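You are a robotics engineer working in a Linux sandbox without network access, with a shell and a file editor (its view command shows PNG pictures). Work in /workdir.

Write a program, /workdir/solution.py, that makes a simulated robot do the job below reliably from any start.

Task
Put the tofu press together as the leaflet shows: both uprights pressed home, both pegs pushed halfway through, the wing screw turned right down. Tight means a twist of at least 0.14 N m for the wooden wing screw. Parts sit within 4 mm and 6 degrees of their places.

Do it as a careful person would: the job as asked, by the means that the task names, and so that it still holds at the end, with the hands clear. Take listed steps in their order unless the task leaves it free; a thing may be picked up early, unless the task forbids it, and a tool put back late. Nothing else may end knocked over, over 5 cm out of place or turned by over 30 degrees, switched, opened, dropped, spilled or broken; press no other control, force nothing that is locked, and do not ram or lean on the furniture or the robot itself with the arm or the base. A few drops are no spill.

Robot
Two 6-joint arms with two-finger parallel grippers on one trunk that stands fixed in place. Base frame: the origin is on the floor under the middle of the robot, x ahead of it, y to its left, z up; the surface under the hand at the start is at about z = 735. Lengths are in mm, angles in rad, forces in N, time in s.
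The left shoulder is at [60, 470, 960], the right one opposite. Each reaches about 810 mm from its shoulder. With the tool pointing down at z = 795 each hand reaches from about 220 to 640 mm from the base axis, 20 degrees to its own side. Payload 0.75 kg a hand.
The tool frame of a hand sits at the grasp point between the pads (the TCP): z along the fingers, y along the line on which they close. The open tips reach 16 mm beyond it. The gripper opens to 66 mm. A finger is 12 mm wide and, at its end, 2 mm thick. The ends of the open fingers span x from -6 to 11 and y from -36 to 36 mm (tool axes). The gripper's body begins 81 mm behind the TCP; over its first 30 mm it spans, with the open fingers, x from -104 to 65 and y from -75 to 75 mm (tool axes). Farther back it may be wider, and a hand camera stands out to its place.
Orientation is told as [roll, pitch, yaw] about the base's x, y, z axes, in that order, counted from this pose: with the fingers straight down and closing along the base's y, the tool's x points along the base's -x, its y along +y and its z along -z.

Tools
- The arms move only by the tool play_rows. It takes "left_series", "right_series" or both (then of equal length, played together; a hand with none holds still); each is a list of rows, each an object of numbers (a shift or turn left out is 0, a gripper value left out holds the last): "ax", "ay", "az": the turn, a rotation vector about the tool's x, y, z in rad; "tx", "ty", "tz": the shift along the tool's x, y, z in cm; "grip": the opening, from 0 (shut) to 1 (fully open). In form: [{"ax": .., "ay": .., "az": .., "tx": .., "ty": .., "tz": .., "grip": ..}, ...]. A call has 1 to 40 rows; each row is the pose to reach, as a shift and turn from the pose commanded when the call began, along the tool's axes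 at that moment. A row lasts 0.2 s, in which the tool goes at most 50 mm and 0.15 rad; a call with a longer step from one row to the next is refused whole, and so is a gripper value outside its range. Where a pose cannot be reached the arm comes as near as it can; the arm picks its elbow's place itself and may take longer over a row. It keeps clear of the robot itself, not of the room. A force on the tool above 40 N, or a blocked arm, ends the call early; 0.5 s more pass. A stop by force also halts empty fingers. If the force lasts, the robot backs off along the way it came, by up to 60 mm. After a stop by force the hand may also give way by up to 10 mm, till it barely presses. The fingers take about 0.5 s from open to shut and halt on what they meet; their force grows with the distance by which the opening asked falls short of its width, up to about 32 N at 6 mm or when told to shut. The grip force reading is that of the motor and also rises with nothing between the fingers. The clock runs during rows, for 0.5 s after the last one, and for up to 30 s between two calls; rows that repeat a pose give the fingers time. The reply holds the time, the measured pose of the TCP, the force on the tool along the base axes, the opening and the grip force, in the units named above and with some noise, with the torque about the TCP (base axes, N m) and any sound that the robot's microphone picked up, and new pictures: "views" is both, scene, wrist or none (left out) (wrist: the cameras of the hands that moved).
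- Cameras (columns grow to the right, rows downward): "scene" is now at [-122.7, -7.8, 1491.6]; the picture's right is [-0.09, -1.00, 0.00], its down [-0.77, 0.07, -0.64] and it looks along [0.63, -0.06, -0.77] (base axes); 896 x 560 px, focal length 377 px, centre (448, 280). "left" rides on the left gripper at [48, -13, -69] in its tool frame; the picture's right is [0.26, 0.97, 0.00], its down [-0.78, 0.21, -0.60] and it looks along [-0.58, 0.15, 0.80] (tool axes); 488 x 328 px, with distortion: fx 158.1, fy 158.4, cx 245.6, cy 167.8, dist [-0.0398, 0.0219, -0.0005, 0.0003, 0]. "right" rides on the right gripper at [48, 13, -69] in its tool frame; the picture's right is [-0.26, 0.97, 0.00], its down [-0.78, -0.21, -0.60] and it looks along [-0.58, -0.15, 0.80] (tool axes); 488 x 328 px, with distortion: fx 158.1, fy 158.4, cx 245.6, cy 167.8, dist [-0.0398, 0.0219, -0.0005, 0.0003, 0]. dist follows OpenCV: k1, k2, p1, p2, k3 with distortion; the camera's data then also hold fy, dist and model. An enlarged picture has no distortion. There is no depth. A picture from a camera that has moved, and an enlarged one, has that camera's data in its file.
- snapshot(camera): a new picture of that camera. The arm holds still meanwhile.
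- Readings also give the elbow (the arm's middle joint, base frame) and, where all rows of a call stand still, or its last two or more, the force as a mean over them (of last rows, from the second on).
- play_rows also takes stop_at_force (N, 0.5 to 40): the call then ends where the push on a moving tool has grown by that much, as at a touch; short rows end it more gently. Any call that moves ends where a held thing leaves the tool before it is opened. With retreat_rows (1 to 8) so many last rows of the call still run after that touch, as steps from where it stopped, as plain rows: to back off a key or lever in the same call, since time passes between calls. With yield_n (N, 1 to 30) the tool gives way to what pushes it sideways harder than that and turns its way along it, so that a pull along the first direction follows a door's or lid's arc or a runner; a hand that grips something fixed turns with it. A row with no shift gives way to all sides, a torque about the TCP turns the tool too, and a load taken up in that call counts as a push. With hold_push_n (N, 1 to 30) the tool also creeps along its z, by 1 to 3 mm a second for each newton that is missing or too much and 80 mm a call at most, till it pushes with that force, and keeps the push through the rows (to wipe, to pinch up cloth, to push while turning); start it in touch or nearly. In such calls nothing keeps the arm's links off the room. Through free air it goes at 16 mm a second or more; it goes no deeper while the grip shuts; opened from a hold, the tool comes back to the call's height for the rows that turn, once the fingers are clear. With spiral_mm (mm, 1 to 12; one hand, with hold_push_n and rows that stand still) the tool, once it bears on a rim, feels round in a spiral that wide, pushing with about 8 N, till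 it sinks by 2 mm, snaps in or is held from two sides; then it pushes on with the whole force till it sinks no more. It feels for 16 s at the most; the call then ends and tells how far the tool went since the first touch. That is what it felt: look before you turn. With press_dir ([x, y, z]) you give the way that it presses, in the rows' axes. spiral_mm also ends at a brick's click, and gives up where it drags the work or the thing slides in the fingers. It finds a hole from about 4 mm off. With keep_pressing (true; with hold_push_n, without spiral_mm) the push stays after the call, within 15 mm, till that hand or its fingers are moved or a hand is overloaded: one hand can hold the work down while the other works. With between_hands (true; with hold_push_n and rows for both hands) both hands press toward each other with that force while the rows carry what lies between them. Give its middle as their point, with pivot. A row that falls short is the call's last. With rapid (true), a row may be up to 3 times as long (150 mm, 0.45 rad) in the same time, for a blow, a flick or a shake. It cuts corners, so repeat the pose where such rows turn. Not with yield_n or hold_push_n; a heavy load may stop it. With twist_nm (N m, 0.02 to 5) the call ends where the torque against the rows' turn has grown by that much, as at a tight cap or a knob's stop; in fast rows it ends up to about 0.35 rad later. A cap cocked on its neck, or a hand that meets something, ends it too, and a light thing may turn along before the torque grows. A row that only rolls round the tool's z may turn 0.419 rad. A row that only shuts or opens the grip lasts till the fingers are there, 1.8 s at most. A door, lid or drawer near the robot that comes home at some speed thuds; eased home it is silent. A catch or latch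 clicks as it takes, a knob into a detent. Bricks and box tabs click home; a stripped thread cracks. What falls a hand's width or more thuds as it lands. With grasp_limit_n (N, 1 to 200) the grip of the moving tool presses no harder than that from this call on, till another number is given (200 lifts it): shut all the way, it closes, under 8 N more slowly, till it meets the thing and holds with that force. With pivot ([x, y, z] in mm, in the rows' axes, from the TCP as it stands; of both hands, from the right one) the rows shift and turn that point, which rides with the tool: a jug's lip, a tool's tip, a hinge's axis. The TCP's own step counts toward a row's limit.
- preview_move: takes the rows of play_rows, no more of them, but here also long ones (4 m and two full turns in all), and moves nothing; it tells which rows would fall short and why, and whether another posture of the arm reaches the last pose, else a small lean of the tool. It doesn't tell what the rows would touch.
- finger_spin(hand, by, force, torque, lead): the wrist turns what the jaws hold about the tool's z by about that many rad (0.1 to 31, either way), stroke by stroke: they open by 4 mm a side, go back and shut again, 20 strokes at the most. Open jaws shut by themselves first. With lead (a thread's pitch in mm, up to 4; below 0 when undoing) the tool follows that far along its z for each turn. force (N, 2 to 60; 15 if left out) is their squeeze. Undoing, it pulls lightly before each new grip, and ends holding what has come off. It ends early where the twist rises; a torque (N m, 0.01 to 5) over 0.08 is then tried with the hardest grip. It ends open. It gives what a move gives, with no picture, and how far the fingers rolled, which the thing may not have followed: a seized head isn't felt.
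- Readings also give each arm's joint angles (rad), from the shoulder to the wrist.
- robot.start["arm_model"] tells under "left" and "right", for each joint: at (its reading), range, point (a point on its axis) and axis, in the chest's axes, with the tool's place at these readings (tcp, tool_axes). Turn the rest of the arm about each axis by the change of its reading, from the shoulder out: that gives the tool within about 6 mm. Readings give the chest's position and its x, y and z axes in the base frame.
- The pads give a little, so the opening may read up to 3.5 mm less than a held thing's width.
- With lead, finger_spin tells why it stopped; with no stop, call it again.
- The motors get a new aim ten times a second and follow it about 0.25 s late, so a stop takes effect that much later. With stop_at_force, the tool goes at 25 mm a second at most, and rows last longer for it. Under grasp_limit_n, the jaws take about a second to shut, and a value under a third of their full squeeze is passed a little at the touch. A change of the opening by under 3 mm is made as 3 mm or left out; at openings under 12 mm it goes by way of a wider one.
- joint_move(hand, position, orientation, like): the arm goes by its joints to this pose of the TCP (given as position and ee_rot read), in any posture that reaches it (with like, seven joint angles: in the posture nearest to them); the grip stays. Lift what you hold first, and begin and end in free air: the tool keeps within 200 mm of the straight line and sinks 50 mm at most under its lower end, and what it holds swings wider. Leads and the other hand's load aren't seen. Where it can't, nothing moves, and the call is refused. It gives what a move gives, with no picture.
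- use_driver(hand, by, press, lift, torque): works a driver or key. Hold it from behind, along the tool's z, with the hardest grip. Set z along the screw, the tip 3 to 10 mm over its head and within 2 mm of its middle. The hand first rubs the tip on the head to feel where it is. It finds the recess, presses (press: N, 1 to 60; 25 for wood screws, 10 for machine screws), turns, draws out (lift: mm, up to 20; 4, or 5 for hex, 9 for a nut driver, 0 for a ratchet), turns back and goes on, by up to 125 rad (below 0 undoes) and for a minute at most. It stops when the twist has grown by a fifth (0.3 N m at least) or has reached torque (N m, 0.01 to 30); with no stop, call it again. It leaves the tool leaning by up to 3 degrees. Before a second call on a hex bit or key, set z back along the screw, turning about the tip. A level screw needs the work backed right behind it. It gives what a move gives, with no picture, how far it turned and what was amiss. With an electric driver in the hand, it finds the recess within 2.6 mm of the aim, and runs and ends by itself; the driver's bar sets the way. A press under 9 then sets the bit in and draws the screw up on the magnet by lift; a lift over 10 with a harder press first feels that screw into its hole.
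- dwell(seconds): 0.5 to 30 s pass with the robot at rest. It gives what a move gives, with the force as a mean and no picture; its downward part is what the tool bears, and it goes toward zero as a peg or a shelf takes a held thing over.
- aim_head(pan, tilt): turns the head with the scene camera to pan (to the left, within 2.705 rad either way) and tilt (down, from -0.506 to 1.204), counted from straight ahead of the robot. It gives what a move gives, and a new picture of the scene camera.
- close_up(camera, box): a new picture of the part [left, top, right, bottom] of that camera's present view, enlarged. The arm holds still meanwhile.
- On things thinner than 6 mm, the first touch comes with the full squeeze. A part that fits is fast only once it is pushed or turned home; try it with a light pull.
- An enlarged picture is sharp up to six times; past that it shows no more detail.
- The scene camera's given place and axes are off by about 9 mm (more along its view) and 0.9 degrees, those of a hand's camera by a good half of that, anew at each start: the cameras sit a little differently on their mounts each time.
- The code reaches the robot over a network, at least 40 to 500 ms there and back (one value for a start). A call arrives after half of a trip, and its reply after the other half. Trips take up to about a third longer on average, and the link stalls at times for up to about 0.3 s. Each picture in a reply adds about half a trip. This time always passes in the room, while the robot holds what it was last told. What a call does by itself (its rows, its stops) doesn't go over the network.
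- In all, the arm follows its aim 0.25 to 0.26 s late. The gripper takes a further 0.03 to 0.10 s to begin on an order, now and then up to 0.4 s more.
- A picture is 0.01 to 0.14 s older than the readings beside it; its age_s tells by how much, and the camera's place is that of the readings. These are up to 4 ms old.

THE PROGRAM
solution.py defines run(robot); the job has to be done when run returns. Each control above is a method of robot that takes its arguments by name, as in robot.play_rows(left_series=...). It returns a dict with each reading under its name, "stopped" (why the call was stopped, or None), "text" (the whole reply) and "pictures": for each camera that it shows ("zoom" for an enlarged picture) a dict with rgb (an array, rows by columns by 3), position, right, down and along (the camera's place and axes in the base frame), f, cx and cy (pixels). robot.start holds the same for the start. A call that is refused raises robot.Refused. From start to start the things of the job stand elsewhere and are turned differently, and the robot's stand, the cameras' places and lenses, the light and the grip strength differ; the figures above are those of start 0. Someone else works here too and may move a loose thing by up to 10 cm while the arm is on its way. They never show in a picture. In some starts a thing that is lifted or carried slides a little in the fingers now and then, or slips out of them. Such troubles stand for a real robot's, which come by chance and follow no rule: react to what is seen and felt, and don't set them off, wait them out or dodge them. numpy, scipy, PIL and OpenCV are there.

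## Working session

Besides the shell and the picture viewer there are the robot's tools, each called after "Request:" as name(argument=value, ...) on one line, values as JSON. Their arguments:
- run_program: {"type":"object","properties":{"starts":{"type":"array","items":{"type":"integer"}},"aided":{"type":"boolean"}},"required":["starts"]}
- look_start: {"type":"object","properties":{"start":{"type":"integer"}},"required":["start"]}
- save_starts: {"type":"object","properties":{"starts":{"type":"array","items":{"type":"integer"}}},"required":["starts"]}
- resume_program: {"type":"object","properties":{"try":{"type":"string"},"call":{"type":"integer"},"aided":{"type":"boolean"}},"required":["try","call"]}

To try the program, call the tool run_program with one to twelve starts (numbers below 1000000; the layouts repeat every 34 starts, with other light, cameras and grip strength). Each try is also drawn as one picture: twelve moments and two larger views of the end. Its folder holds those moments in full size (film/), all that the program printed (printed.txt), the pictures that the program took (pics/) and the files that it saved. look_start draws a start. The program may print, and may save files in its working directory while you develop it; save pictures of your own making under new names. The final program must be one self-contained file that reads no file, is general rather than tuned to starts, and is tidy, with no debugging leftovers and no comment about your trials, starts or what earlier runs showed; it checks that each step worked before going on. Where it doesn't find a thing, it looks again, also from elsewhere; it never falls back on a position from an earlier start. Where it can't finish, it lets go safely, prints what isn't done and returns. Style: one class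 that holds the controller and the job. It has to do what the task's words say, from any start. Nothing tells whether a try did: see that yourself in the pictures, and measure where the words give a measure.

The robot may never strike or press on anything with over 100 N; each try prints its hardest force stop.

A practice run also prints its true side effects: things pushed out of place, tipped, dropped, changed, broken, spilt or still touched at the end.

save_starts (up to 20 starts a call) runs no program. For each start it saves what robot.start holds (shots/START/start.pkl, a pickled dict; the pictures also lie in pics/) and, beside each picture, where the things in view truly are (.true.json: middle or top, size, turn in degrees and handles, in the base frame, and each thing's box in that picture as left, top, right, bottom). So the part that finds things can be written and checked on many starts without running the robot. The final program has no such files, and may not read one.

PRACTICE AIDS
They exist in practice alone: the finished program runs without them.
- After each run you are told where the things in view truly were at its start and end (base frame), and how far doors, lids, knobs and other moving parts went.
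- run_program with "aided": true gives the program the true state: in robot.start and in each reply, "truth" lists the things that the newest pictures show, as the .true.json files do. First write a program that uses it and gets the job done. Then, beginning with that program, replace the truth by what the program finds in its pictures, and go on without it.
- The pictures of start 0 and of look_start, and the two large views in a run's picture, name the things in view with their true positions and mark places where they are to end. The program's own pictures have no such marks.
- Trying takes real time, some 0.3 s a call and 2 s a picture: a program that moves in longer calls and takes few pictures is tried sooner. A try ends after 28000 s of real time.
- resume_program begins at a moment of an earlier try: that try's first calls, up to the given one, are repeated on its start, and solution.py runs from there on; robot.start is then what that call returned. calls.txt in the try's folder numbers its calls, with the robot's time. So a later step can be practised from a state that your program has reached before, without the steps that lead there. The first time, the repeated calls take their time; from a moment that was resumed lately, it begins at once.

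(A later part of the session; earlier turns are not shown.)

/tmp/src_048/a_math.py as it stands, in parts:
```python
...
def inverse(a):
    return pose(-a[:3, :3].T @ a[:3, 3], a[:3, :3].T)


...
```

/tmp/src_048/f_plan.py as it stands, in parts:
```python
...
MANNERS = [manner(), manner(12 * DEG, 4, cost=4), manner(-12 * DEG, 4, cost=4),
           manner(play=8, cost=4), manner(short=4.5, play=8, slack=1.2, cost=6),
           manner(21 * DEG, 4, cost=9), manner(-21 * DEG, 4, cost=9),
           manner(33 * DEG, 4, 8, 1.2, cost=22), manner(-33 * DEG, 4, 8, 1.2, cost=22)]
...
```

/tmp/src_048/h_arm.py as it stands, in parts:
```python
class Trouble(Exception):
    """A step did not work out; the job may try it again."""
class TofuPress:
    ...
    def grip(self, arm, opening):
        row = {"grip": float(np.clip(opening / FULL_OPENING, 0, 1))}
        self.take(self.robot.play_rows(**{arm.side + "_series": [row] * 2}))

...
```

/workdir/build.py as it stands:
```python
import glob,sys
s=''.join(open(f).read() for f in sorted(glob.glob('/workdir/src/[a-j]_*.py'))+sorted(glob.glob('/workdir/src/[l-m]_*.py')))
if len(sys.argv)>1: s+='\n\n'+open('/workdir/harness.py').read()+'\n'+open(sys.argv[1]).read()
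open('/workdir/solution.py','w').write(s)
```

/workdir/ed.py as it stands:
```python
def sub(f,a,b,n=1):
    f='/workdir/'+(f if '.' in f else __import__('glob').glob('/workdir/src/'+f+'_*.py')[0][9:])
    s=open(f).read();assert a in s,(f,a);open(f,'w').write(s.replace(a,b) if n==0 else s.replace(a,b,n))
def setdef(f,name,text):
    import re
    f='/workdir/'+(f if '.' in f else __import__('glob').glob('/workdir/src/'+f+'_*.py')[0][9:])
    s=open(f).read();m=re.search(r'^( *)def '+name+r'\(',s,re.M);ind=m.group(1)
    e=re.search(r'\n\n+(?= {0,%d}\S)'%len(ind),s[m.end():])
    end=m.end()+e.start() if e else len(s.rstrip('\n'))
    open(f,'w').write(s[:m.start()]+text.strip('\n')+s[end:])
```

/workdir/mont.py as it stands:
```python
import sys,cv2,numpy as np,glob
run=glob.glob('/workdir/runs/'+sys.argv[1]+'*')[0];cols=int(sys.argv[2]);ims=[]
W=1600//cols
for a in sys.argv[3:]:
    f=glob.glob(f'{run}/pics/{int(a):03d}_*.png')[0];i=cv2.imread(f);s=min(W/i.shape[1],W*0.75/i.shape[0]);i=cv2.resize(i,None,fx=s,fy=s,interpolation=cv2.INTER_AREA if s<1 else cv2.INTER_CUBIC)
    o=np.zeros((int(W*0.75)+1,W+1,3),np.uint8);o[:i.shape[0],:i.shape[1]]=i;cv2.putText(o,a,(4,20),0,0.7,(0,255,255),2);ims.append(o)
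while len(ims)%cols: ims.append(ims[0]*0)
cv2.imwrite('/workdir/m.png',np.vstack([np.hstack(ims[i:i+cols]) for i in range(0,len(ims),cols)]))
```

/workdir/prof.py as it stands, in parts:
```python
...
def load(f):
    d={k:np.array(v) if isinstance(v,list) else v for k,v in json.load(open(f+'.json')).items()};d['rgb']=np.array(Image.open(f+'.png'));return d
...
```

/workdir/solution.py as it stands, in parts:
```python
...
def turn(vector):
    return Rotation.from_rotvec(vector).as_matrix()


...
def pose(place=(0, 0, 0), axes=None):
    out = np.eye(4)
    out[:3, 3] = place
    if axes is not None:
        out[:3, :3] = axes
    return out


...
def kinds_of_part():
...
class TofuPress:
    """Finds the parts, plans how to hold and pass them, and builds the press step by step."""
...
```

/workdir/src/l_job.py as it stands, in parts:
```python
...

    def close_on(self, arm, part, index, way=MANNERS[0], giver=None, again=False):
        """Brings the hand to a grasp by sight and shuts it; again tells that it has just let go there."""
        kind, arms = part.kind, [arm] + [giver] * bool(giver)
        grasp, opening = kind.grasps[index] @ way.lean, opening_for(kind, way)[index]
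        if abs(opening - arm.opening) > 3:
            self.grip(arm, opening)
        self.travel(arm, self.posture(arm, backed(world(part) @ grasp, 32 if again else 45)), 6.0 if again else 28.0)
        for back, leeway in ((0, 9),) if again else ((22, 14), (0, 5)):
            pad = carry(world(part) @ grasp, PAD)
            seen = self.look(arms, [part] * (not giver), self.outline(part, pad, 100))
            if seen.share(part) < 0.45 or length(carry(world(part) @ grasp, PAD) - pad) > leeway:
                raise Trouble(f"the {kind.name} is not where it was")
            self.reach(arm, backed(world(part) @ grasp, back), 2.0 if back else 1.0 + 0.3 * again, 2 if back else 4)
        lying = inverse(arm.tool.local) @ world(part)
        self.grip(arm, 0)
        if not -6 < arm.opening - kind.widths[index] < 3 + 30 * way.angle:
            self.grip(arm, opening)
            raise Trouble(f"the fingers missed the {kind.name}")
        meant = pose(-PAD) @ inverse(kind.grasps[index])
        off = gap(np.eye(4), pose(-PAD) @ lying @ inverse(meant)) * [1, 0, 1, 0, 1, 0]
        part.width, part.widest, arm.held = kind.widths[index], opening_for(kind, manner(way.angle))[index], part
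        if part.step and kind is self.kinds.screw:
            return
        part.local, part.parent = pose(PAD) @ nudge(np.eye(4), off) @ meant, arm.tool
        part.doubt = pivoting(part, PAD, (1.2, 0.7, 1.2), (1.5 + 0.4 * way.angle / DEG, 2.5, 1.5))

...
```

View /workdir/m.png

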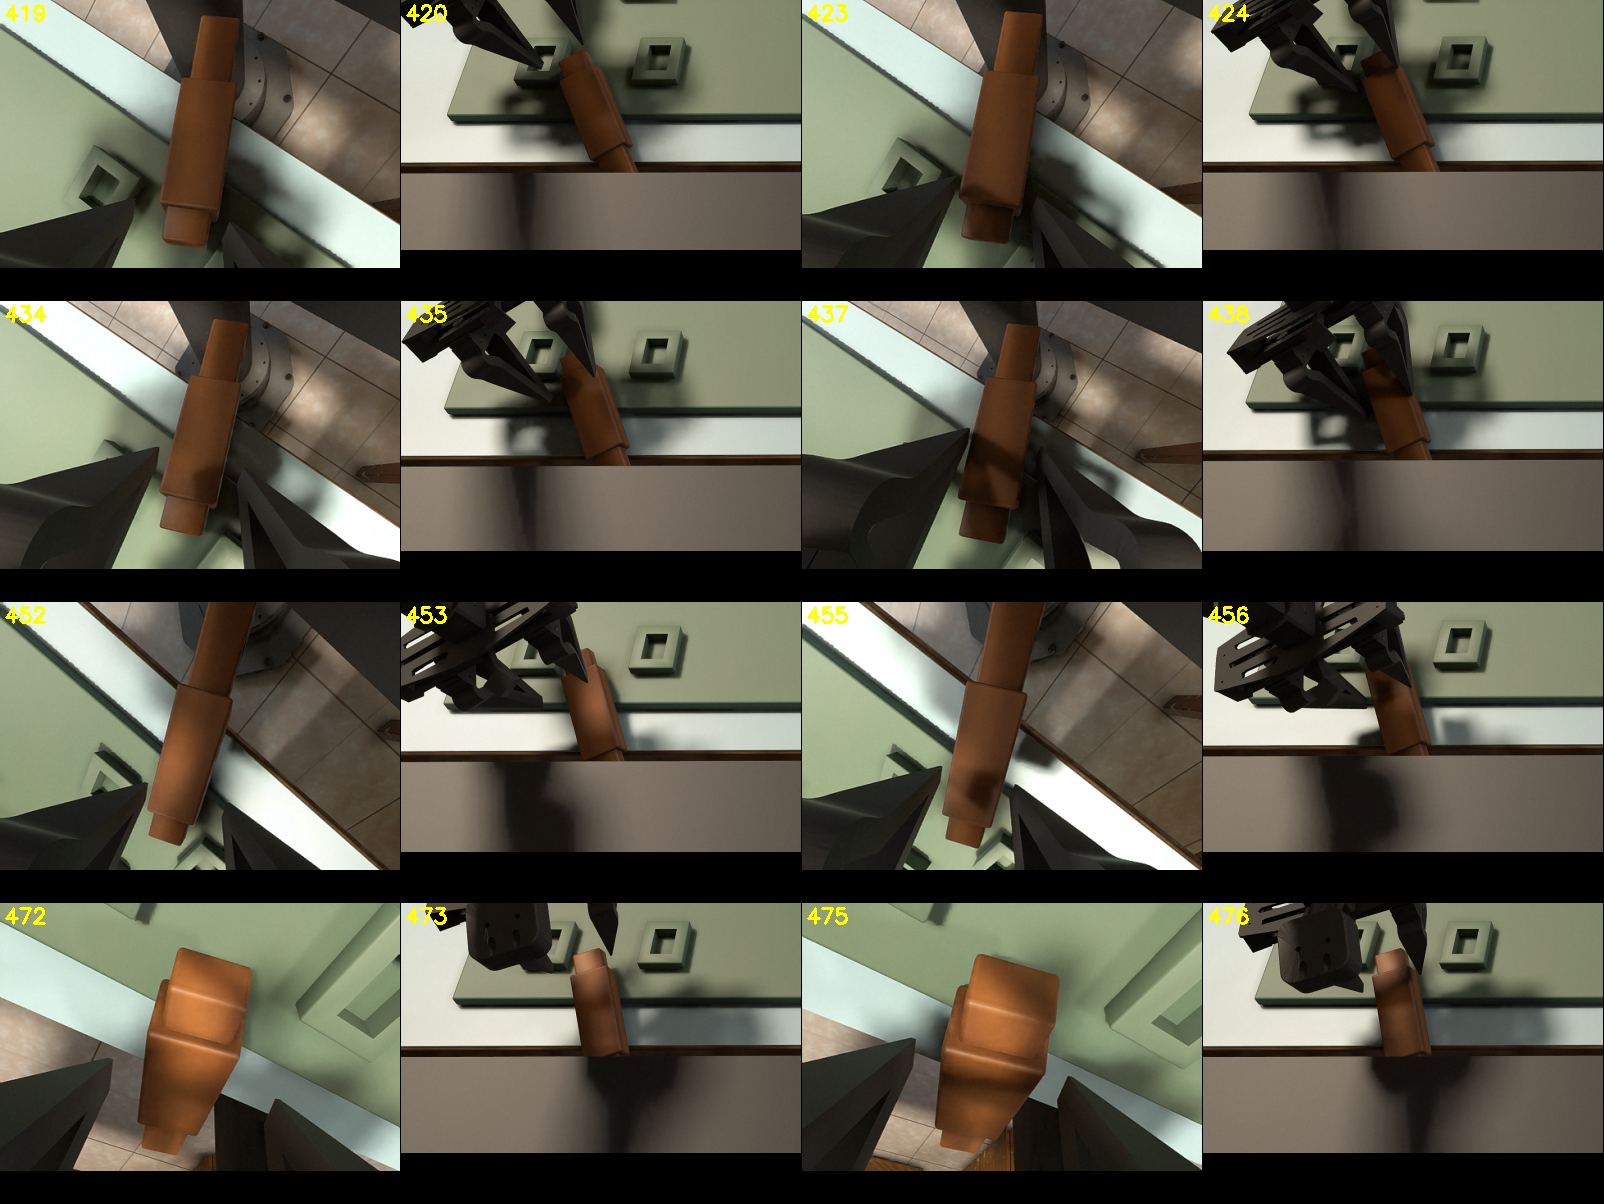

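```bash
cd /workdir && grep -hE "grasp .* w(32|26|24|18)\.0" runs/04[3-7]*/printed.txt runs/039*/printed.txt | awk '{print $4,$6}' | sort | uniq -c | sort -k2,2 -k3,3n | tr '\n' ';'; cat > /tmp/e5.py <<'EOF'
from ed import *
sub('l','''        if not -6 < arm.opening - kind.widths[index] < 3 + 30 * way.angle:
            self.grip(arm, opening)
            raise Trouble(f"the fingers missed the {kind.name}")
''','''        if not -6 < arm.opening - kind.widths[index] < 3 + 30 * way.angle:
            index, lying = self.quarter_turned(kind, index), lying @ inverse(QUARTER_TURN)
            if giver or kind is not self.kinds.upright or abs(arm.opening + 1 - kind.widths[index]) > 1.3:
                self.grip(arm, opening)
                raise Trouble(f"the fingers missed the {kind.name}")
''')
sub('l','''    def close_on(self, arm, part, index, way=MANNERS[0], giver=None, again=False):
        """Brings the hand to a grasp by sight and shuts it; again tells that it has just let go there."""
''','''    def quarter_turned(self, kind, index):
        """The grasp that is like this one but a quarter turn round the part."""
        return int(np.linalg.norm(kind.grasps - QUARTER_TURN @ kind.grasps[index], axis=(1, 2)).argmin())

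    def close_on(self, arm, part, index, way=MANNERS[0], giver=None, again=False):
        """Brings the hand to a grasp by sight and shuts it; again tells that it has just let go there.
        An upright looks much alike from its four sides, so its width between the fingers has the last word."""
''')
EOF
python3 /tmp/e5.py; grep -n "TOOL_DOWN =" -B3 -A3 src/*.py
```

```text
      1 w24.0 23.0;      5 w24.0 23.1;      1 w24.0 23.2;      1 w24.0 23.4;      1 w24.0 23.5;      1 w26.0 25.1;     10 w32.0 31.0;      2 w32.0 31.1;      2 w32.0 31.2;src/e_arm.py-1-
src/e_arm.py-2-# ---------------------------------------------------------------- arm geometry
src/e_arm.py-3-
src/e_arm.py:4:TOOL_DOWN = np.diag([-1.0, 1.0, -1.0])
src/e_arm.py-5-
src/e_arm.py-6-
src/e_arm.py-7-def read_pose(reply, side):
```

```bash
cd /workdir && python3 - <<'EOF'
from ed import *
sub('e','TOOL_DOWN = np.diag([-1.0, 1.0, -1.0])\n','TOOL_DOWN = np.diag([-1.0, 1.0, -1.0])\nQUARTER_TURN = pose(axes=turn(np.pi / 2 * Z))\n')
EOF
python3 build.py && OMP_NUM_THREADS=1 python3 - <<'EOF'
exec(open('/workdir/solution.py').read())
k=kinds_of_part().upright
from collections import Counter
C=Counter()
for i in range(len(k.grasps)):
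    j=TofuPress.quarter_turned(None,k,i)
    C[(k.widths[i],k.widths[j],round(float(np.linalg.norm(k.grasps[j]-QUARTER_TURN@k.grasps[i])),1))]+=1
print(C)
EOF
awk 'length>120' solution.py | wc -l; cp solution.py /tmp/sol_053.py
```

```text
Counter({(np.float64(32.0), np.float64(26.0), 0.0): 244, (np.float64(26.0), np.float64(32.0), 0.0): 244, (np.float64(24.0), np.float64(18.0), 0.0): 92, (np.float64(18.0), np.float64(24.0), 0.0): 92, (np.float64(32.0), np.float64(26.0), 1.5): 2, (np.float64(24.0), np.float64(18.0), 1.5): 2})
0
```

Request:
run_program(starts=[294,296,297,298])

```text
start 294: the program ran to its end; ended at 2108 s after 1249 calls; force stops 0; side effects: none; picture: runs/053_start294/film.png
truly, at the start (base frame, mm): long mould side middle [625.0, 220.0, 780.0], turned -90.0 degrees; short mould side middle [510.0, 220.0, 777.0], turned -90.0 degrees; locking peg middle [385.0, -280.0, 761.0], turned -90.0 degrees; long mould side middle [570.0, 220.0, 780.0], turned -90.0 degrees; short mould side middle [455.0, 220.0, 777.0], turned -90.0 degrees; locking peg middle [385.0, -335.0, 761.0], turned -90.0 degrees; pressing plate middle [505.0, -325.0, 766.0], turned -90.0 degrees; pressure block middle [510.0, -499.0, 775.0], turned 170.0 degrees; press beam middle [618.0, -385.0, 759.0], turned -90.0 degrees; press upright middle [371.0, 344.0, 760.0], turned 157.0 degrees; press upright middle [305.0, 253.0, 755.0], turned 180.0 degrees; wooden wing screw middle [433.0, -498.0, 762.0], turned -128.0 degrees; tofu press board middle [490.0, -80.0, 753.0], turned -90.0 degrees; tofu press base middle [540.0, -80.0, 759.0], turned -90.0 degrees
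truly, at the end (base frame, mm): long mould side middle [490.0, -81.0, 798.0], turned -90.0 degrees; short mould side middle [541.0, -145.0, 801.0], turned -179.0 degrees; locking peg middle [540.0, 28.0, 876.0], turned 90.0 degrees; long mould side middle [590.0, -80.0, 798.0], turned -90.0 degrees; short mould side middle [539.0, -15.0, 801.0], turned 0.0 degrees; locking peg middle [539.0, -189.0, 876.0], turned -90.0 degrees; pressing plate middle [539.0, -79.0, 790.0], turned -90.0 degrees; pressure block middle [539.0, -79.0, 809.0], turned 103.0 degrees; press beam middle [541.0, -80.0, 859.0], turned 90.0 degrees; press upright middle [540.0, 27.0, 824.0], turned 90.0 degrees; press upright middle [540.0, -189.0, 824.0], turned -90.0 degrees; wooden wing screw middle [540.0, -80.0, 873.0], turned -14.0 degrees; six-dot tile middle [308.0, 610.0, 740.0], turned -1.0 degrees; seven-dot tile middle [278.0, 610.0, 740.0], turned 0.0 degrees; five-dot tile middle [339.0, 610.0, 740.0], turned 0.0 degrees; nine-dot tile middle [248.0, 610.0, 740.0], turned 0.0 degrees
wing screw: the wing screw is not where it should be
wing screw: the wing screw is not where it was
wing screw: the wing screw is not where it was
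wing screw: the wing screw is not where it was
wing screw: the wing screw is not where it was
wing screw: the wing screw is not where it was
wing screw: the wing screw is not where it was
wing screw: the wing screw is not where it was
wing screw: the wing screw is not where it was
wing screw: the wing screw is not where it was
the wing screw could not be fitted
Not done: wing screw

start 296: the program ran to its end; ended at 1583 s after 923 calls; force stops 0; side effects: none; picture: runs/053_start296/film.png
truly, at the start (base frame, mm): long mould side middle [625.0, 270.0, 780.0], turned -90.0 degrees; short mould side middle [510.0, 270.0, 777.0], turned -90.0 degrees; locking peg middle [385.0, -230.0, 761.0], turned -90.0 degrees; long mould side middle [570.0, 270.0, 780.0], turned -90.0 degrees; short mould side middle [455.0, 270.0, 777.0], turned -90.0 degrees; locking peg middle [385.0, -285.0, 761.0], turned -90.0 degrees; pressing plate middle [505.0, -275.0, 766.0], turned -90.0 degrees; pressure block middle [479.0, -398.0, 775.0], turned 37.0 degrees; press beam middle [618.0, -335.0, 759.0], turned -90.0 degrees; press upright middle [475.0, 395.0, 760.0], turned 84.0 degrees; press upright middle [353.0, 284.0, 760.0], turned -167.0 degrees; wooden wing screw middle [433.0, -395.0, 762.0], turned 177.0 degrees; tofu press board middle [490.0, -30.0, 753.0], turned -90.0 degrees; tofu press base middle [540.0, -30.0, 759.0], turned -90.0 degrees
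truly, at the end (base frame, mm): long mould side middle [496.0, -35.0, 798.0], turned -92.0 degrees; short mould side middle [544.0, -102.0, 801.0], turned 178.0 degrees; locking peg middle [549.0, 71.0, 876.0], turned 90.0 degrees; long mould side middle [597.0, -39.0, 798.0], turned -92.0 degrees; short mould side middle [549.0, 29.0, 801.0], turned -2.0 degrees; locking peg middle [544.0, -145.0, 876.0], turned -91.0 degrees; pressing plate middle [547.0, -36.0, 790.0], turned -92.0 degrees; pressure block middle [547.0, -37.0, 809.0], turned -26.0 degrees; press beam middle [547.0, -37.0, 859.0], turned -92.0 degrees; press upright middle [551.0, 71.0, 824.0], turned 88.0 degrees; press upright middle [542.0, -145.0, 824.0], turned 88.0 degrees; wooden wing screw middle [547.0, -37.0, 873.0], turned -33.0 degrees; six-dot tile middle [308.0, 660.0, 740.0], turned -1.0 degrees; seven-dot tile middle [278.0, 660.0, 740.0], turned 0.0 degrees; five-dot tile middle [339.0, 660.0, 740.0], turned 0.0 degrees; nine-dot tile middle [248.0, 660.0, 740.0], turned 0.0 degrees
The tofu press is put together.

start 297: the program ran to its end; ended at 310 s after 163 calls; force stops 0; side effects: none; picture: runs/053_start297/film.png
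truly, at the start (base frame, mm): long mould side middle [575.0, 370.0, 780.0], turned -90.0 degrees; short mould side middle [460.0, 370.0, 777.0], turned -90.0 degrees; locking peg middle [335.0, -130.0, 761.0], turned -90.0 degrees; long mould side middle [520.0, 370.0, 780.0], turned -90.0 degrees; short mould side middle [405.0, 370.0, 777.0], turned -90.0 degrees; locking peg middle [335.0, -185.0, 761.0], turned -90.0 degrees; pressing plate middle [455.0, -175.0, 766.0], turned -90.0 degrees; pressure block middle [371.0, -237.0, 775.0], turned 86.0 degrees; press beam middle [568.0, -235.0, 759.0], turned -90.0 degrees; press upright middle [307.0, 534.0, 757.0], turned 90.0 degrees; press upright middle [242.0, 337.0, 751.0], turned 179.0 degrees; wooden wing screw middle [501.0, -287.0, 762.0], turned 61.0 degrees; tofu press board middle [440.0, 70.0, 753.0], turned -90.0 degrees; tofu press base middle [490.0, 70.0, 759.0], turned -90.0 degrees; tea cloth middle [713.0, 505.0, 754.0], its own corners [[748.0, 560.0, 736.0], [735.0, 441.0, 736.0], [699.0, 519.0, 776.0], [701.0, 617.0, 736.0]], 24% lying open; tofu press leaflet middle [734.0, 70.0, 868.0], turned -90.0 degrees
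truly, at the end (base frame, mm): long mould side middle [643.0, 348.0, 748.0], turned -115.0 degrees; short mould side middle [460.0, 370.0, 777.0], turned -90.0 degrees; locking peg middle [335.0, -130.0, 761.0], turned -90.0 degrees; long mould side middle [540.0, 71.0, 798.0], turned -90.0 degrees; short mould side middle [405.0, 370.0, 777.0], turned -90.0 degrees; locking peg middle [335.0, -185.0, 761.0], turned -90.0 degrees; pressing plate middle [455.0, -175.0, 766.0], turned -90.0 degrees; pressure block middle [371.0, -237.0, 775.0], turned 86.0 degrees; press beam middle [568.0, -235.0, 759.0], turned -90.0 degrees; press upright middle [307.0, 534.0, 757.0], turned 90.0 degrees; press upright middle [242.0, 337.0, 751.0], turned 179.0 degrees; wooden wing screw middle [501.0, -287.0, 762.0], turned 62.0 degrees; five-dot tile middle [289.0, 760.0, 740.0], turned 0.0 degrees; one-bamboo tile middle [320.0, 760.0, 740.0], turned 0.0 degrees; six-dot tile middle [259.0, 760.0, 740.0], turned -1.0 degrees; four-dot tile middle [350.0, 760.0, 740.0], turned -1.0 degrees
near long side: the left arm was stopped: stopped in row 6 (left hand): the held thing left the tool; the commanded pose is now the measured one
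near long side: the fingers missed the long side
near long side: no long side is in sight that could be taken
near long side: no long side is in sight that could be taken
near long side: no long side is in sight that could be taken
near long side: no long side is in sight that could be taken
near long side: no long side is in sight that could be taken
near long side: no long side is in sight that could be taken
near long side: no long side is in sight that could be taken
near long side: no long side is in sight that could be taken
the near long side could not be fitted
Not done: near long side, left short side, right short side, plate, block, left upright, right upright, beam, left peg, right peg, wing screw

start 298: the program ran to its end; ended at 1618 s after 885 calls; force stops 0; side effects: none; picture: runs/053_start298/film.png
truly, at the start (base frame, mm): long mould side middle [575.0, 270.0, 780.0], turned -90.0 degrees; short mould side middle [460.0, 270.0, 777.0], turned -90.0 degrees; locking peg middle [335.0, -230.0, 761.0], turned -90.0 degrees; long mould side middle [520.0, 270.0, 780.0], turned -90.0 degrees; short mould side middle [405.0, 270.0, 777.0], turned -90.0 degrees; locking peg middle [335.0, -285.0, 761.0], turned -90.0 degrees; pressing plate middle [455.0, -275.0, 766.0], turned -90.0 degrees; pressure block middle [332.0, -356.0, 775.0], turned -54.0 degrees; press beam middle [568.0, -382.0, 759.0], turned -76.0 degrees; press upright middle [365.0, 381.0, 760.0], turned 161.0 degrees; press upright middle [246.0, 255.0, 753.0], turned 180.0 degrees; wooden wing screw middle [299.0, -440.0, 762.0], turned 115.0 degrees; tofu press board middle [440.0, -30.0, 753.0], turned -90.0 degrees; tofu press base middle [490.0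, -30.0, 759.0], turned -90.0 degrees; four-dot tile middle [350.0, 660.0, 740.0], turned -1.0 degrees; one-bamboo tile middle [319.0, 660.0, 740.0], turned 0.0 degrees
truly, at the end (base frame, mm): long mould side middle [438.0, -31.0, 798.0], turned -90.0 degrees; short mould side middle [488.0, 34.0, 801.0], turned 0.0 degrees; locking peg middle [489.0, 77.0, 876.0], turned 90.0 degrees; long mould side middle [538.0, -31.0, 798.0], turned -90.0 degrees; short mould side middle [488.0, -97.0, 801.0], turned 180.0 degrees; locking peg middle [487.0, -140.0, 876.0], turned -89.0 degrees; pressing plate middle [487.0, -33.0, 790.0], turned -90.0 degrees; pressure block middle [487.0, -33.0, 809.0], turned -171.0 degrees; press beam middle [489.0, -32.0, 859.0], turned 90.0 degrees; press upright middle [489.0, -139.0, 824.0], turned -89.0 degrees; press upright middle [489.0, 77.0, 824.0], turned 90.0 degrees; wooden wing screw middle [489.0, -32.0, 873.0], turned 89.0 degrees; five-dot tile middle [289.0, 660.0, 740.0], turned 0.0 degrees; one-bamboo tile middle [319.0, 660.0, 740.0], turned 0.0 degrees; six-dot tile middle [258.0, 660.0, 740.0], turned -1.0 degrees; four-dot tile middle [350.0, 660.0, 740.0], turned -1.0 degrees
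The tofu press is put together.
```

```bash
cd /workdir; cat > pl.py <<'EOF'
import glob,json,sys,numpy as np
run=glob.glob('runs/'+sys.argv[1]+'*')[0];a,b=int(sys.argv[2]),int(sys.argv[3])
L=[l.split() for l in open(run+'/calls.txt') if l[0].isdigit()]
fs=iter(sorted(glob.glob(run+'/pics/*zoom.json'),key=lambda f:int(f.split('/')[-1].split('_')[0])))
out=[]
for l in L:
    n=int(l[0]);s={'play_rows':'P','joint_move':'J'}.get(l[3],l[3])
    if l[3]=='close_up':
        f=next(fs);p=json.load(open(f))['position'];s=('H' if p[2]>1400 else 'c')+f.split('/')[-1][:-10]
    if a<=n<=b: out.append(s if s=='P' else f'{s}@{n}'+(f'({l[1]}s)' if s=='J' else ''))
print(' '.join(out).replace('P P','PP').replace('P P','PP'))
EOF
python3 pl.py 053_start294 740 1249; sed -n '/the wing screw$/,$p' src/l_job.py
```

```text
H799@740 P c801@742 H802@743 P c804@745 H805@746 P c807@748 H808@749 P c810@751 H811@752 P c813@754 H814@755 P c816@757 H817@758 P c819@760 H820@761 P c823@763 H824@764 P c826@766 H827@767 P c829@769 H830@770 P c832@772 H833@773 PPPP c838@778 H839@779 PPPPP c845@785 H846@786 P c848@788 H849@789 P c851@791 H852@792 P c854@794 H855@795 P c857@797 H858@798 P c860@800 H861@801 P c863@803 H864@804 P c866@806 H867@807 P c869@809 H870@810 P c872@812 H873@813 P c875@815 H876@816 PPPP c882@821 H883@822 PPP c887@826 H888@827 P c890@829 H891@830 P c893@832 H894@833 P c896@835 H897@836 P c899@838 H900@839 P c902@841 H903@842 P c905@844 H906@845 P c908@847 H909@848 P c911@850 H912@851 P c914@853 H915@854 P c917@856 H918@857 P c920@859 H921@860 PPPP c926@865 H927@866 PPPP c933@871 H934@872 P c936@874 H937@875 P c939@877 H940@878 P c942@880 H943@881 P c945@883 H946@884 P c948@886 H949@887 P c951@889 H952@890 P c954@892 H955@893 P c957@895 H958@896 P c960@898 H961@899 P c963@901 H964@902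 P c966@904 H967@905 P c969@907 H970@908 PPPP c975@913 H976@914 PPPPPP c983@921 H984@922 P c986@924 H987@925 P c989@927 H990@928 P c993@930 H994@931 P c996@933 H997@934 P c999@936 H1000@937 P c1002@939 H1003@940 P c1005@942 H1006@943 P c1008@945 H1009@946 P c1011@948 H1012@949 P c1014@951 H1015@952 PPPP c1020@957 H1021@958 PPPPPP c1028@965 H1029@966 P c1031@968 H1032@969 P c1034@971 H1035@972 P c1037@974 H1038@975 P c1040@977 H1041@978 P c1043@980 H1044@981 P c1046@983 H1047@984 P c1049@986 H1050@987 P c1052@989 H1053@990 P c1055@992 H1056@993 P c1058@995 H1059@996 P c1062@998 H1063@999 PPPP c1068@1004 H1069@1005 PP J@1008(1690.4s) H1073@1009 H1074@1010 H1075@1011 H1076@1012 P c1078@1014 H1079@1015 P c1081@1017 H1082@1018 PPPPPP c1089@1025 H1090@1026 P c1092@1028 H1093@1029 P c1095@1031 H1096@1032 P c1098@1034 H1099@1035 P c1101@1037 H1102@1038 P c1104@1040 H1105@1041 P c1107@1043 H1108@1044 P c1110@1046 H1111@1047 P c1114@1049 H1115@1050 P c1117@1052 H1118@1053 P c1120@1055 H1121@1056 PPPP c1126@1061 H1127@1062 PPPP c1132@1067 H1133@1068 P c1135@1070 H1136@1071 P c1138@1073 H1139@1074 P c1141@1076 H1142@1077 P c1144@1079 H1145@1080 P c1147@1082 H1148@1083 P c1150@1085 H1151@1086 P c1153@1088 H1154@1089 P c1156@1091 H1157@1092 P c1159@1094 H1160@1095 P c1162@1097 H1163@1098 P c1165@1100 H1166@1101 PPPP c1171@1106 H1172@1107 PPP c1176@1111 H1177@1112 P c1179@1114 H1180@1115 P c1183@1117 H1184@1118 P c1186@1120 H1187@1121 P c1189@1123 H1190@1124 P c1192@1126 H1193@1127 P c1195@1129 H1196@1130 P c1198@1132 H1199@1133 P c1201@1135 H1202@1136 P c1204@1138 H1205@1139 P c1207@1141 H1208@1142 P c1210@1144 H1211@1145 PPPP c1216@1150 H1217@1151 PP J@1154(1904.5s) H1221@1155 H1222@1156 H1223@1157 H1224@1158 P c1226@1160 H1227@1161 P J@1163(1929.1s) H1230@1164 H1231@1165 H1232@1166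 PP c1235@1169 c1236@1170 c1237@1171 H1238@1172 P J@1174(1949.7s) PP c1244@1177 c1245@1178 c1246@1179 H1247@1180 P J@1182(1964.9s) H1250@1183 P c1252@1185 H1253@1186 P J@1188(1979.6s) H1256@1189 H1257@1190 H1258@1191 H1259@1192 P c1261@1194 H1262@1195 P J@1197(1998.2s) H1265@1198 H1266@1199 H1267@1200 H1268@1201 P c1270@1203 H1271@1204 P J@1206(2017.7s) H1274@1207 H1275@1208 H1276@1209 H1277@1210 P c1279@1212 H1280@1213 P J@1215(2036.9s) H1283@1216 H1284@1217 H1285@1218 PP c1288@1221 c1289@1222 c1290@1223 H1291@1224 P J@1226(2058.7s) PP c1297@1229 c1298@1230 c1299@1231 H1300@1232 P J@1234(2073.8s) H1303@1235 P c1305@1237 H1306@1238 P J@1240(2088.7s) H1309@1241 H1310@1242 H1311@1243 H1312@1244 P c1314@1246 H1315@1247 P J@1249(2107.9s)
    # ------------------------------------------------------------ the wing screw

    PITCH = 5.0

    def wound(self, step, angle):
        """The screw's pose once it has been turned in by a further angle."""
        out = self.misfit(step.part, step).out - self.PITCH * angle / (2 * np.pi)
        return pose(self.goal(step, out)[:3, 3], turn((heading(world(step.part)) - angle) * Z))

    def rethread(self, step, angle, doubt):
        """Takes the screw to have turned by an angle, give or take so many degrees."""
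        part = step.part
        part.local, part.parent = inverse(self.base.local) @ self.wound(step, angle), self.base
        rise = np.hypot(np.sqrt(part.doubt[2, 2]), 0.3 * abs(angle))
        part.doubt = np.linalg.inv(spread(np.array([0.3, 0.3, rise]), np.array([0.3, 0.3, doubt])))

    def skewed(self, grasps, angle):
        """Grasps of the screw with the hand set an angle ahead of its wing."""
        return pose(axes=turn(-angle * Z)) @ grasps

    def plan_stroke(self, step, arm, wings, ahead):
        """Which of these grasps turns the screw farthest with ease, and how far."""
        kind, angles = step.kind, np.linspace(0, np.pi, 37)
        tools = np.array([self.wound(step, angle) for angle in angles]) @ self.skewed(kind.grasps[wings, None], ahead)
        runs = np.stack([tools[:, 1:], tools[:, :-1], backed(tools[:, 1:], 30), backed(tools[:, :-1], 40)], 2)
        openings = kind.openings[wings, None, None] + 30 * ahead
        costs = self.run_costs(arm, runs, openings, self.obstacles(without=[step.part]))
        distances = np.abs(backward(arm, tools[:, :1])[0] - arm.q).max(-1)
        merits = 4 * angles[1:] - np.maximum.accumulate(costs, 1) - 0.6 * distances
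        skew_cost, least = (30, 18 * DEG) if self.misfit(step.part, step).out < 1.6 else (6, 30 * DEG)
        merits -= skew_cost * ahead + 30 * np.maximum(least - angles[1:], 0)
        index, k = np.unravel_index(merits.argmax(), merits.shape)
        return Record(arm=arm, index=wings[index], ahead=ahead, angle=angles[k + 1], merit=merits.max())

    def take_wing(self, step):
        """Takes the screw by its wing where a long stroke can follow. Fingers that shut on the wing's
        flat sides may be set a little ahead of it: they bring it round as they close."""
        part, kind = step.part, step.kind
        pads = carry_all(kind.grasps, PAD[None])[:, 0]
        wings = np.nonzero((pads[:, 2] > 20) & (np.abs(pads[:, 1]) < 1) & (kind.grasps[:, 2, 2] < -0.1))[0]
        flats = wings[kind.widths[wings] < 20]
        choices = [(wings, 0.0)] + [(flats, angle * DEG) for angle in (8, 16, 24)]
        plans = [self.plan_stroke(step, arm, *choice) for arm in self.arms for choice in choices]
        near = {arm.side: length(arm.tool.local[:3, 3] - world(part)[:3, 3]) < 120 for arm in self.arms}
        plan = max(plans, key=lambda plan: plan.merit + 3 * near[plan.arm.side])
        if not np.isfinite(plan.merit):
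            raise Trouble("the wing screw is out of reach")
        self.park(self.other(plan.arm))
        grasp = kind.grasps[plan.index]
        way = manner(plan.ahead)
        way.lean = inverse(grasp) @ self.skewed(grasp, plan.ahead)
        self.close_on(plan.arm, part, plan.index, way, again=near[plan.arm.side])
        self.rethread(step, plan.ahead, 2 + 0.5 * plan.ahead / DEG)
        return plan

    def stroke(self, arm, step, angle):
        """Turns the screw with the hand that holds its wing; tells whether the twist ended that."""
        start, postures = arm.tool.local.copy(), [arm.q]
        grasp = inverse(self.wound(step, 0)) @ start
        for share in np.linspace(0, angle, int(angle / 0.11) + 2)[1:]:
            postures.append(self.posture(arm, self.wound(step, share) @ grasp, postures[-1]))
        try:
            self.follow(arm, postures[1:], 44.0, free=False, twist_nm=0.35)
        except Trouble as trouble:
            if "torque" not in str(trouble):
                raise
            return True
        finally:
            self.rethread(step, -gap(start, arm.tool.local)[5], 4)
            self.base.doubt = self.base.doubt + sliding(1.0, 1.5)
        return False

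    def turn_wing(self, arm, step, room):
        """Turns the screw by an angle, in small steps near its seat, and tells whether it has come tight.
        It has once the torque reads well above the joints' friction, or holds the fingers apart, or turns
        the whole press: each of these takes more than 0.14 N m."""
        facing, halted, twist, friction = heading(self.base.local), False, 0.3, 0.5
        while arm.opening < step.part.width + 3.5:
            if halted or room < 2 * DEG:
                return False
            free = (self.misfit(step.part, step).out - 1.0) / self.PITCH * 2 * np.pi
            angle = min(max(free, np.clip(13 * (0.8 - twist), 2.5, 8) * DEG), room)
            halted, room, twist = self.stroke(arm, step, angle), room - angle, arm.torque[2]
            if halted or free - angle < 1.0:
                if twist > max(friction + 0.3, 0.6):
                    break
                self.look([arm], [], np.vstack([self.outline(step.part), self.outline(self.base)]))
                if facing - heading(self.base.local) > 1.5 * DEG:
                    break
            friction = min(friction, twist)
        return self.misfit(step.part, step).out < 2.5

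    def wind_down(self, step):
        """Turns the screw in, stroke by stroke, till it is tight."""
        for _ in range(70):
            if self.tight:
                return
            self.rethread(step, 0, 5)
            plan = self.take_wing(step)
            self.tight = self.turn_wing(plan.arm, step, plan.angle)
            self.let_go(plan.arm, 32.0)
            if self.tight:
                self.rethread(step, 0, 8)
                self.look_at([plan.arm], step.part, step)
                self.tight = self.misfit(step.part, step).out < 2.5
        raise Trouble("the wing screw does not come tight")
```

```bash
cd /workdir && python3 pl.py 053_start294 560 740 | cut -c1-1800; python3 mont.py 053_start294 4 838 839 845 846 875 876 882 883 1062 1063 1068 1069 1216 1217 1226 1227
```

```text
PPPPPP J@566(1029.3s) PP c624@569 H625@570 PP c628@573 H629@574 PPPPPPP c637@582 H638@583 PPPPPPPPP c648@593 H649@594 PPPPPPP c657@602 H658@603 PPP J@607(1099.6s) H664@608 H665@609 P c667@611 H668@612 P c670@614 H671@615 PPPP c676@620 H677@621 P c679@623 H680@624 PP c683@627 H684@628 PPPPP c690@634 H691@635 PPPP c696@640 H697@641 PPP J@645(1159.5s) H703@646 H704@647 P c706@649 H707@650 PP c710@653 H711@654 PPPPPPPPP J@664(1202.0s) H722@665 H723@666 PP c726@669 H727@670 P c729@672 H730@673 PPP c735@677 H736@678 PP c739@681 H740@682 PP c743@685 H744@686 PPPP c749@691 H750@692 PP c753@695 H754@696 PP c757@699 H758@700 PPP J@704(1279.3s) H763@705 H764@706 H765@707 H766@708 H768@709 PP c771@712 H772@713 PP c775@716 H776@717 PPPPPP c783@724 H784@725 P c786@727 H787@728 P c789@730 H790@731 P c792@733 H793@734 P c795@736 H796@737 P c798@739 H799@740
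```

View /workdir/m.png

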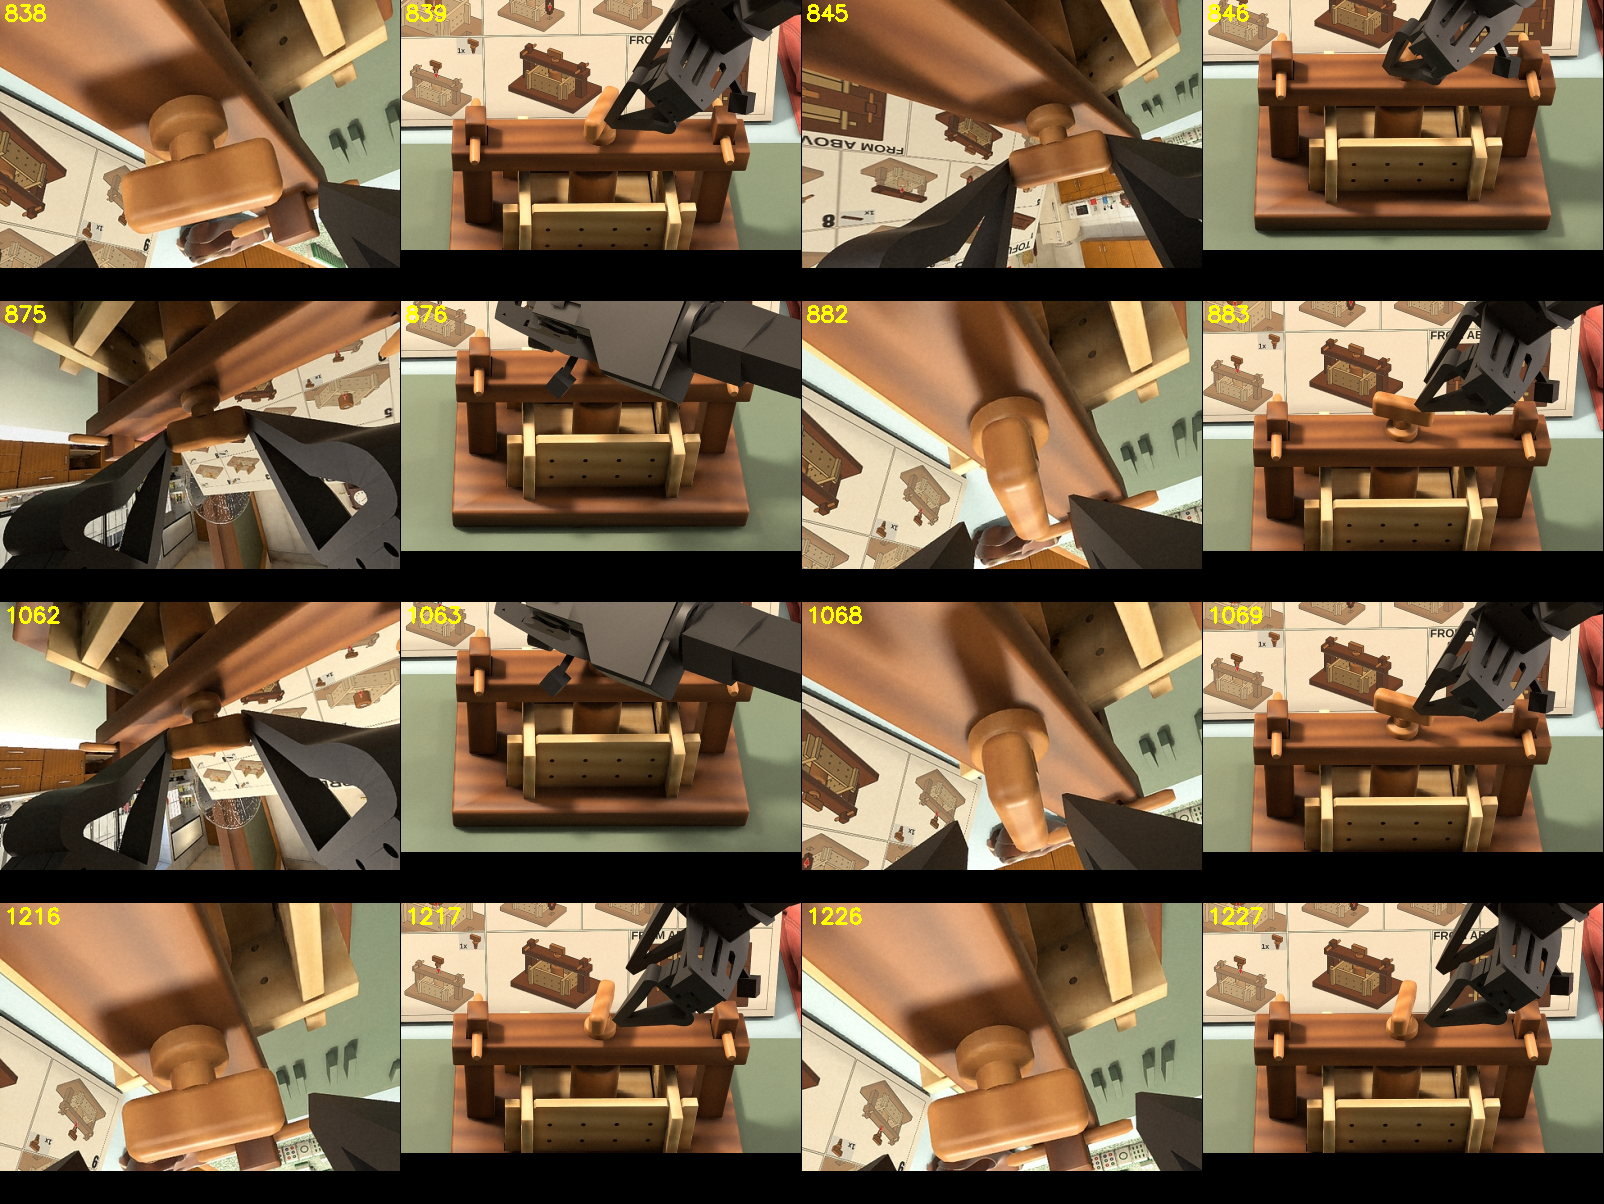

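```bash
cd /workdir && python3 mont.py 053_start294 4 735 736 739 740 743 744 749 750 753 754 757 758 766 771 775 776
```

```text
(no output)
```

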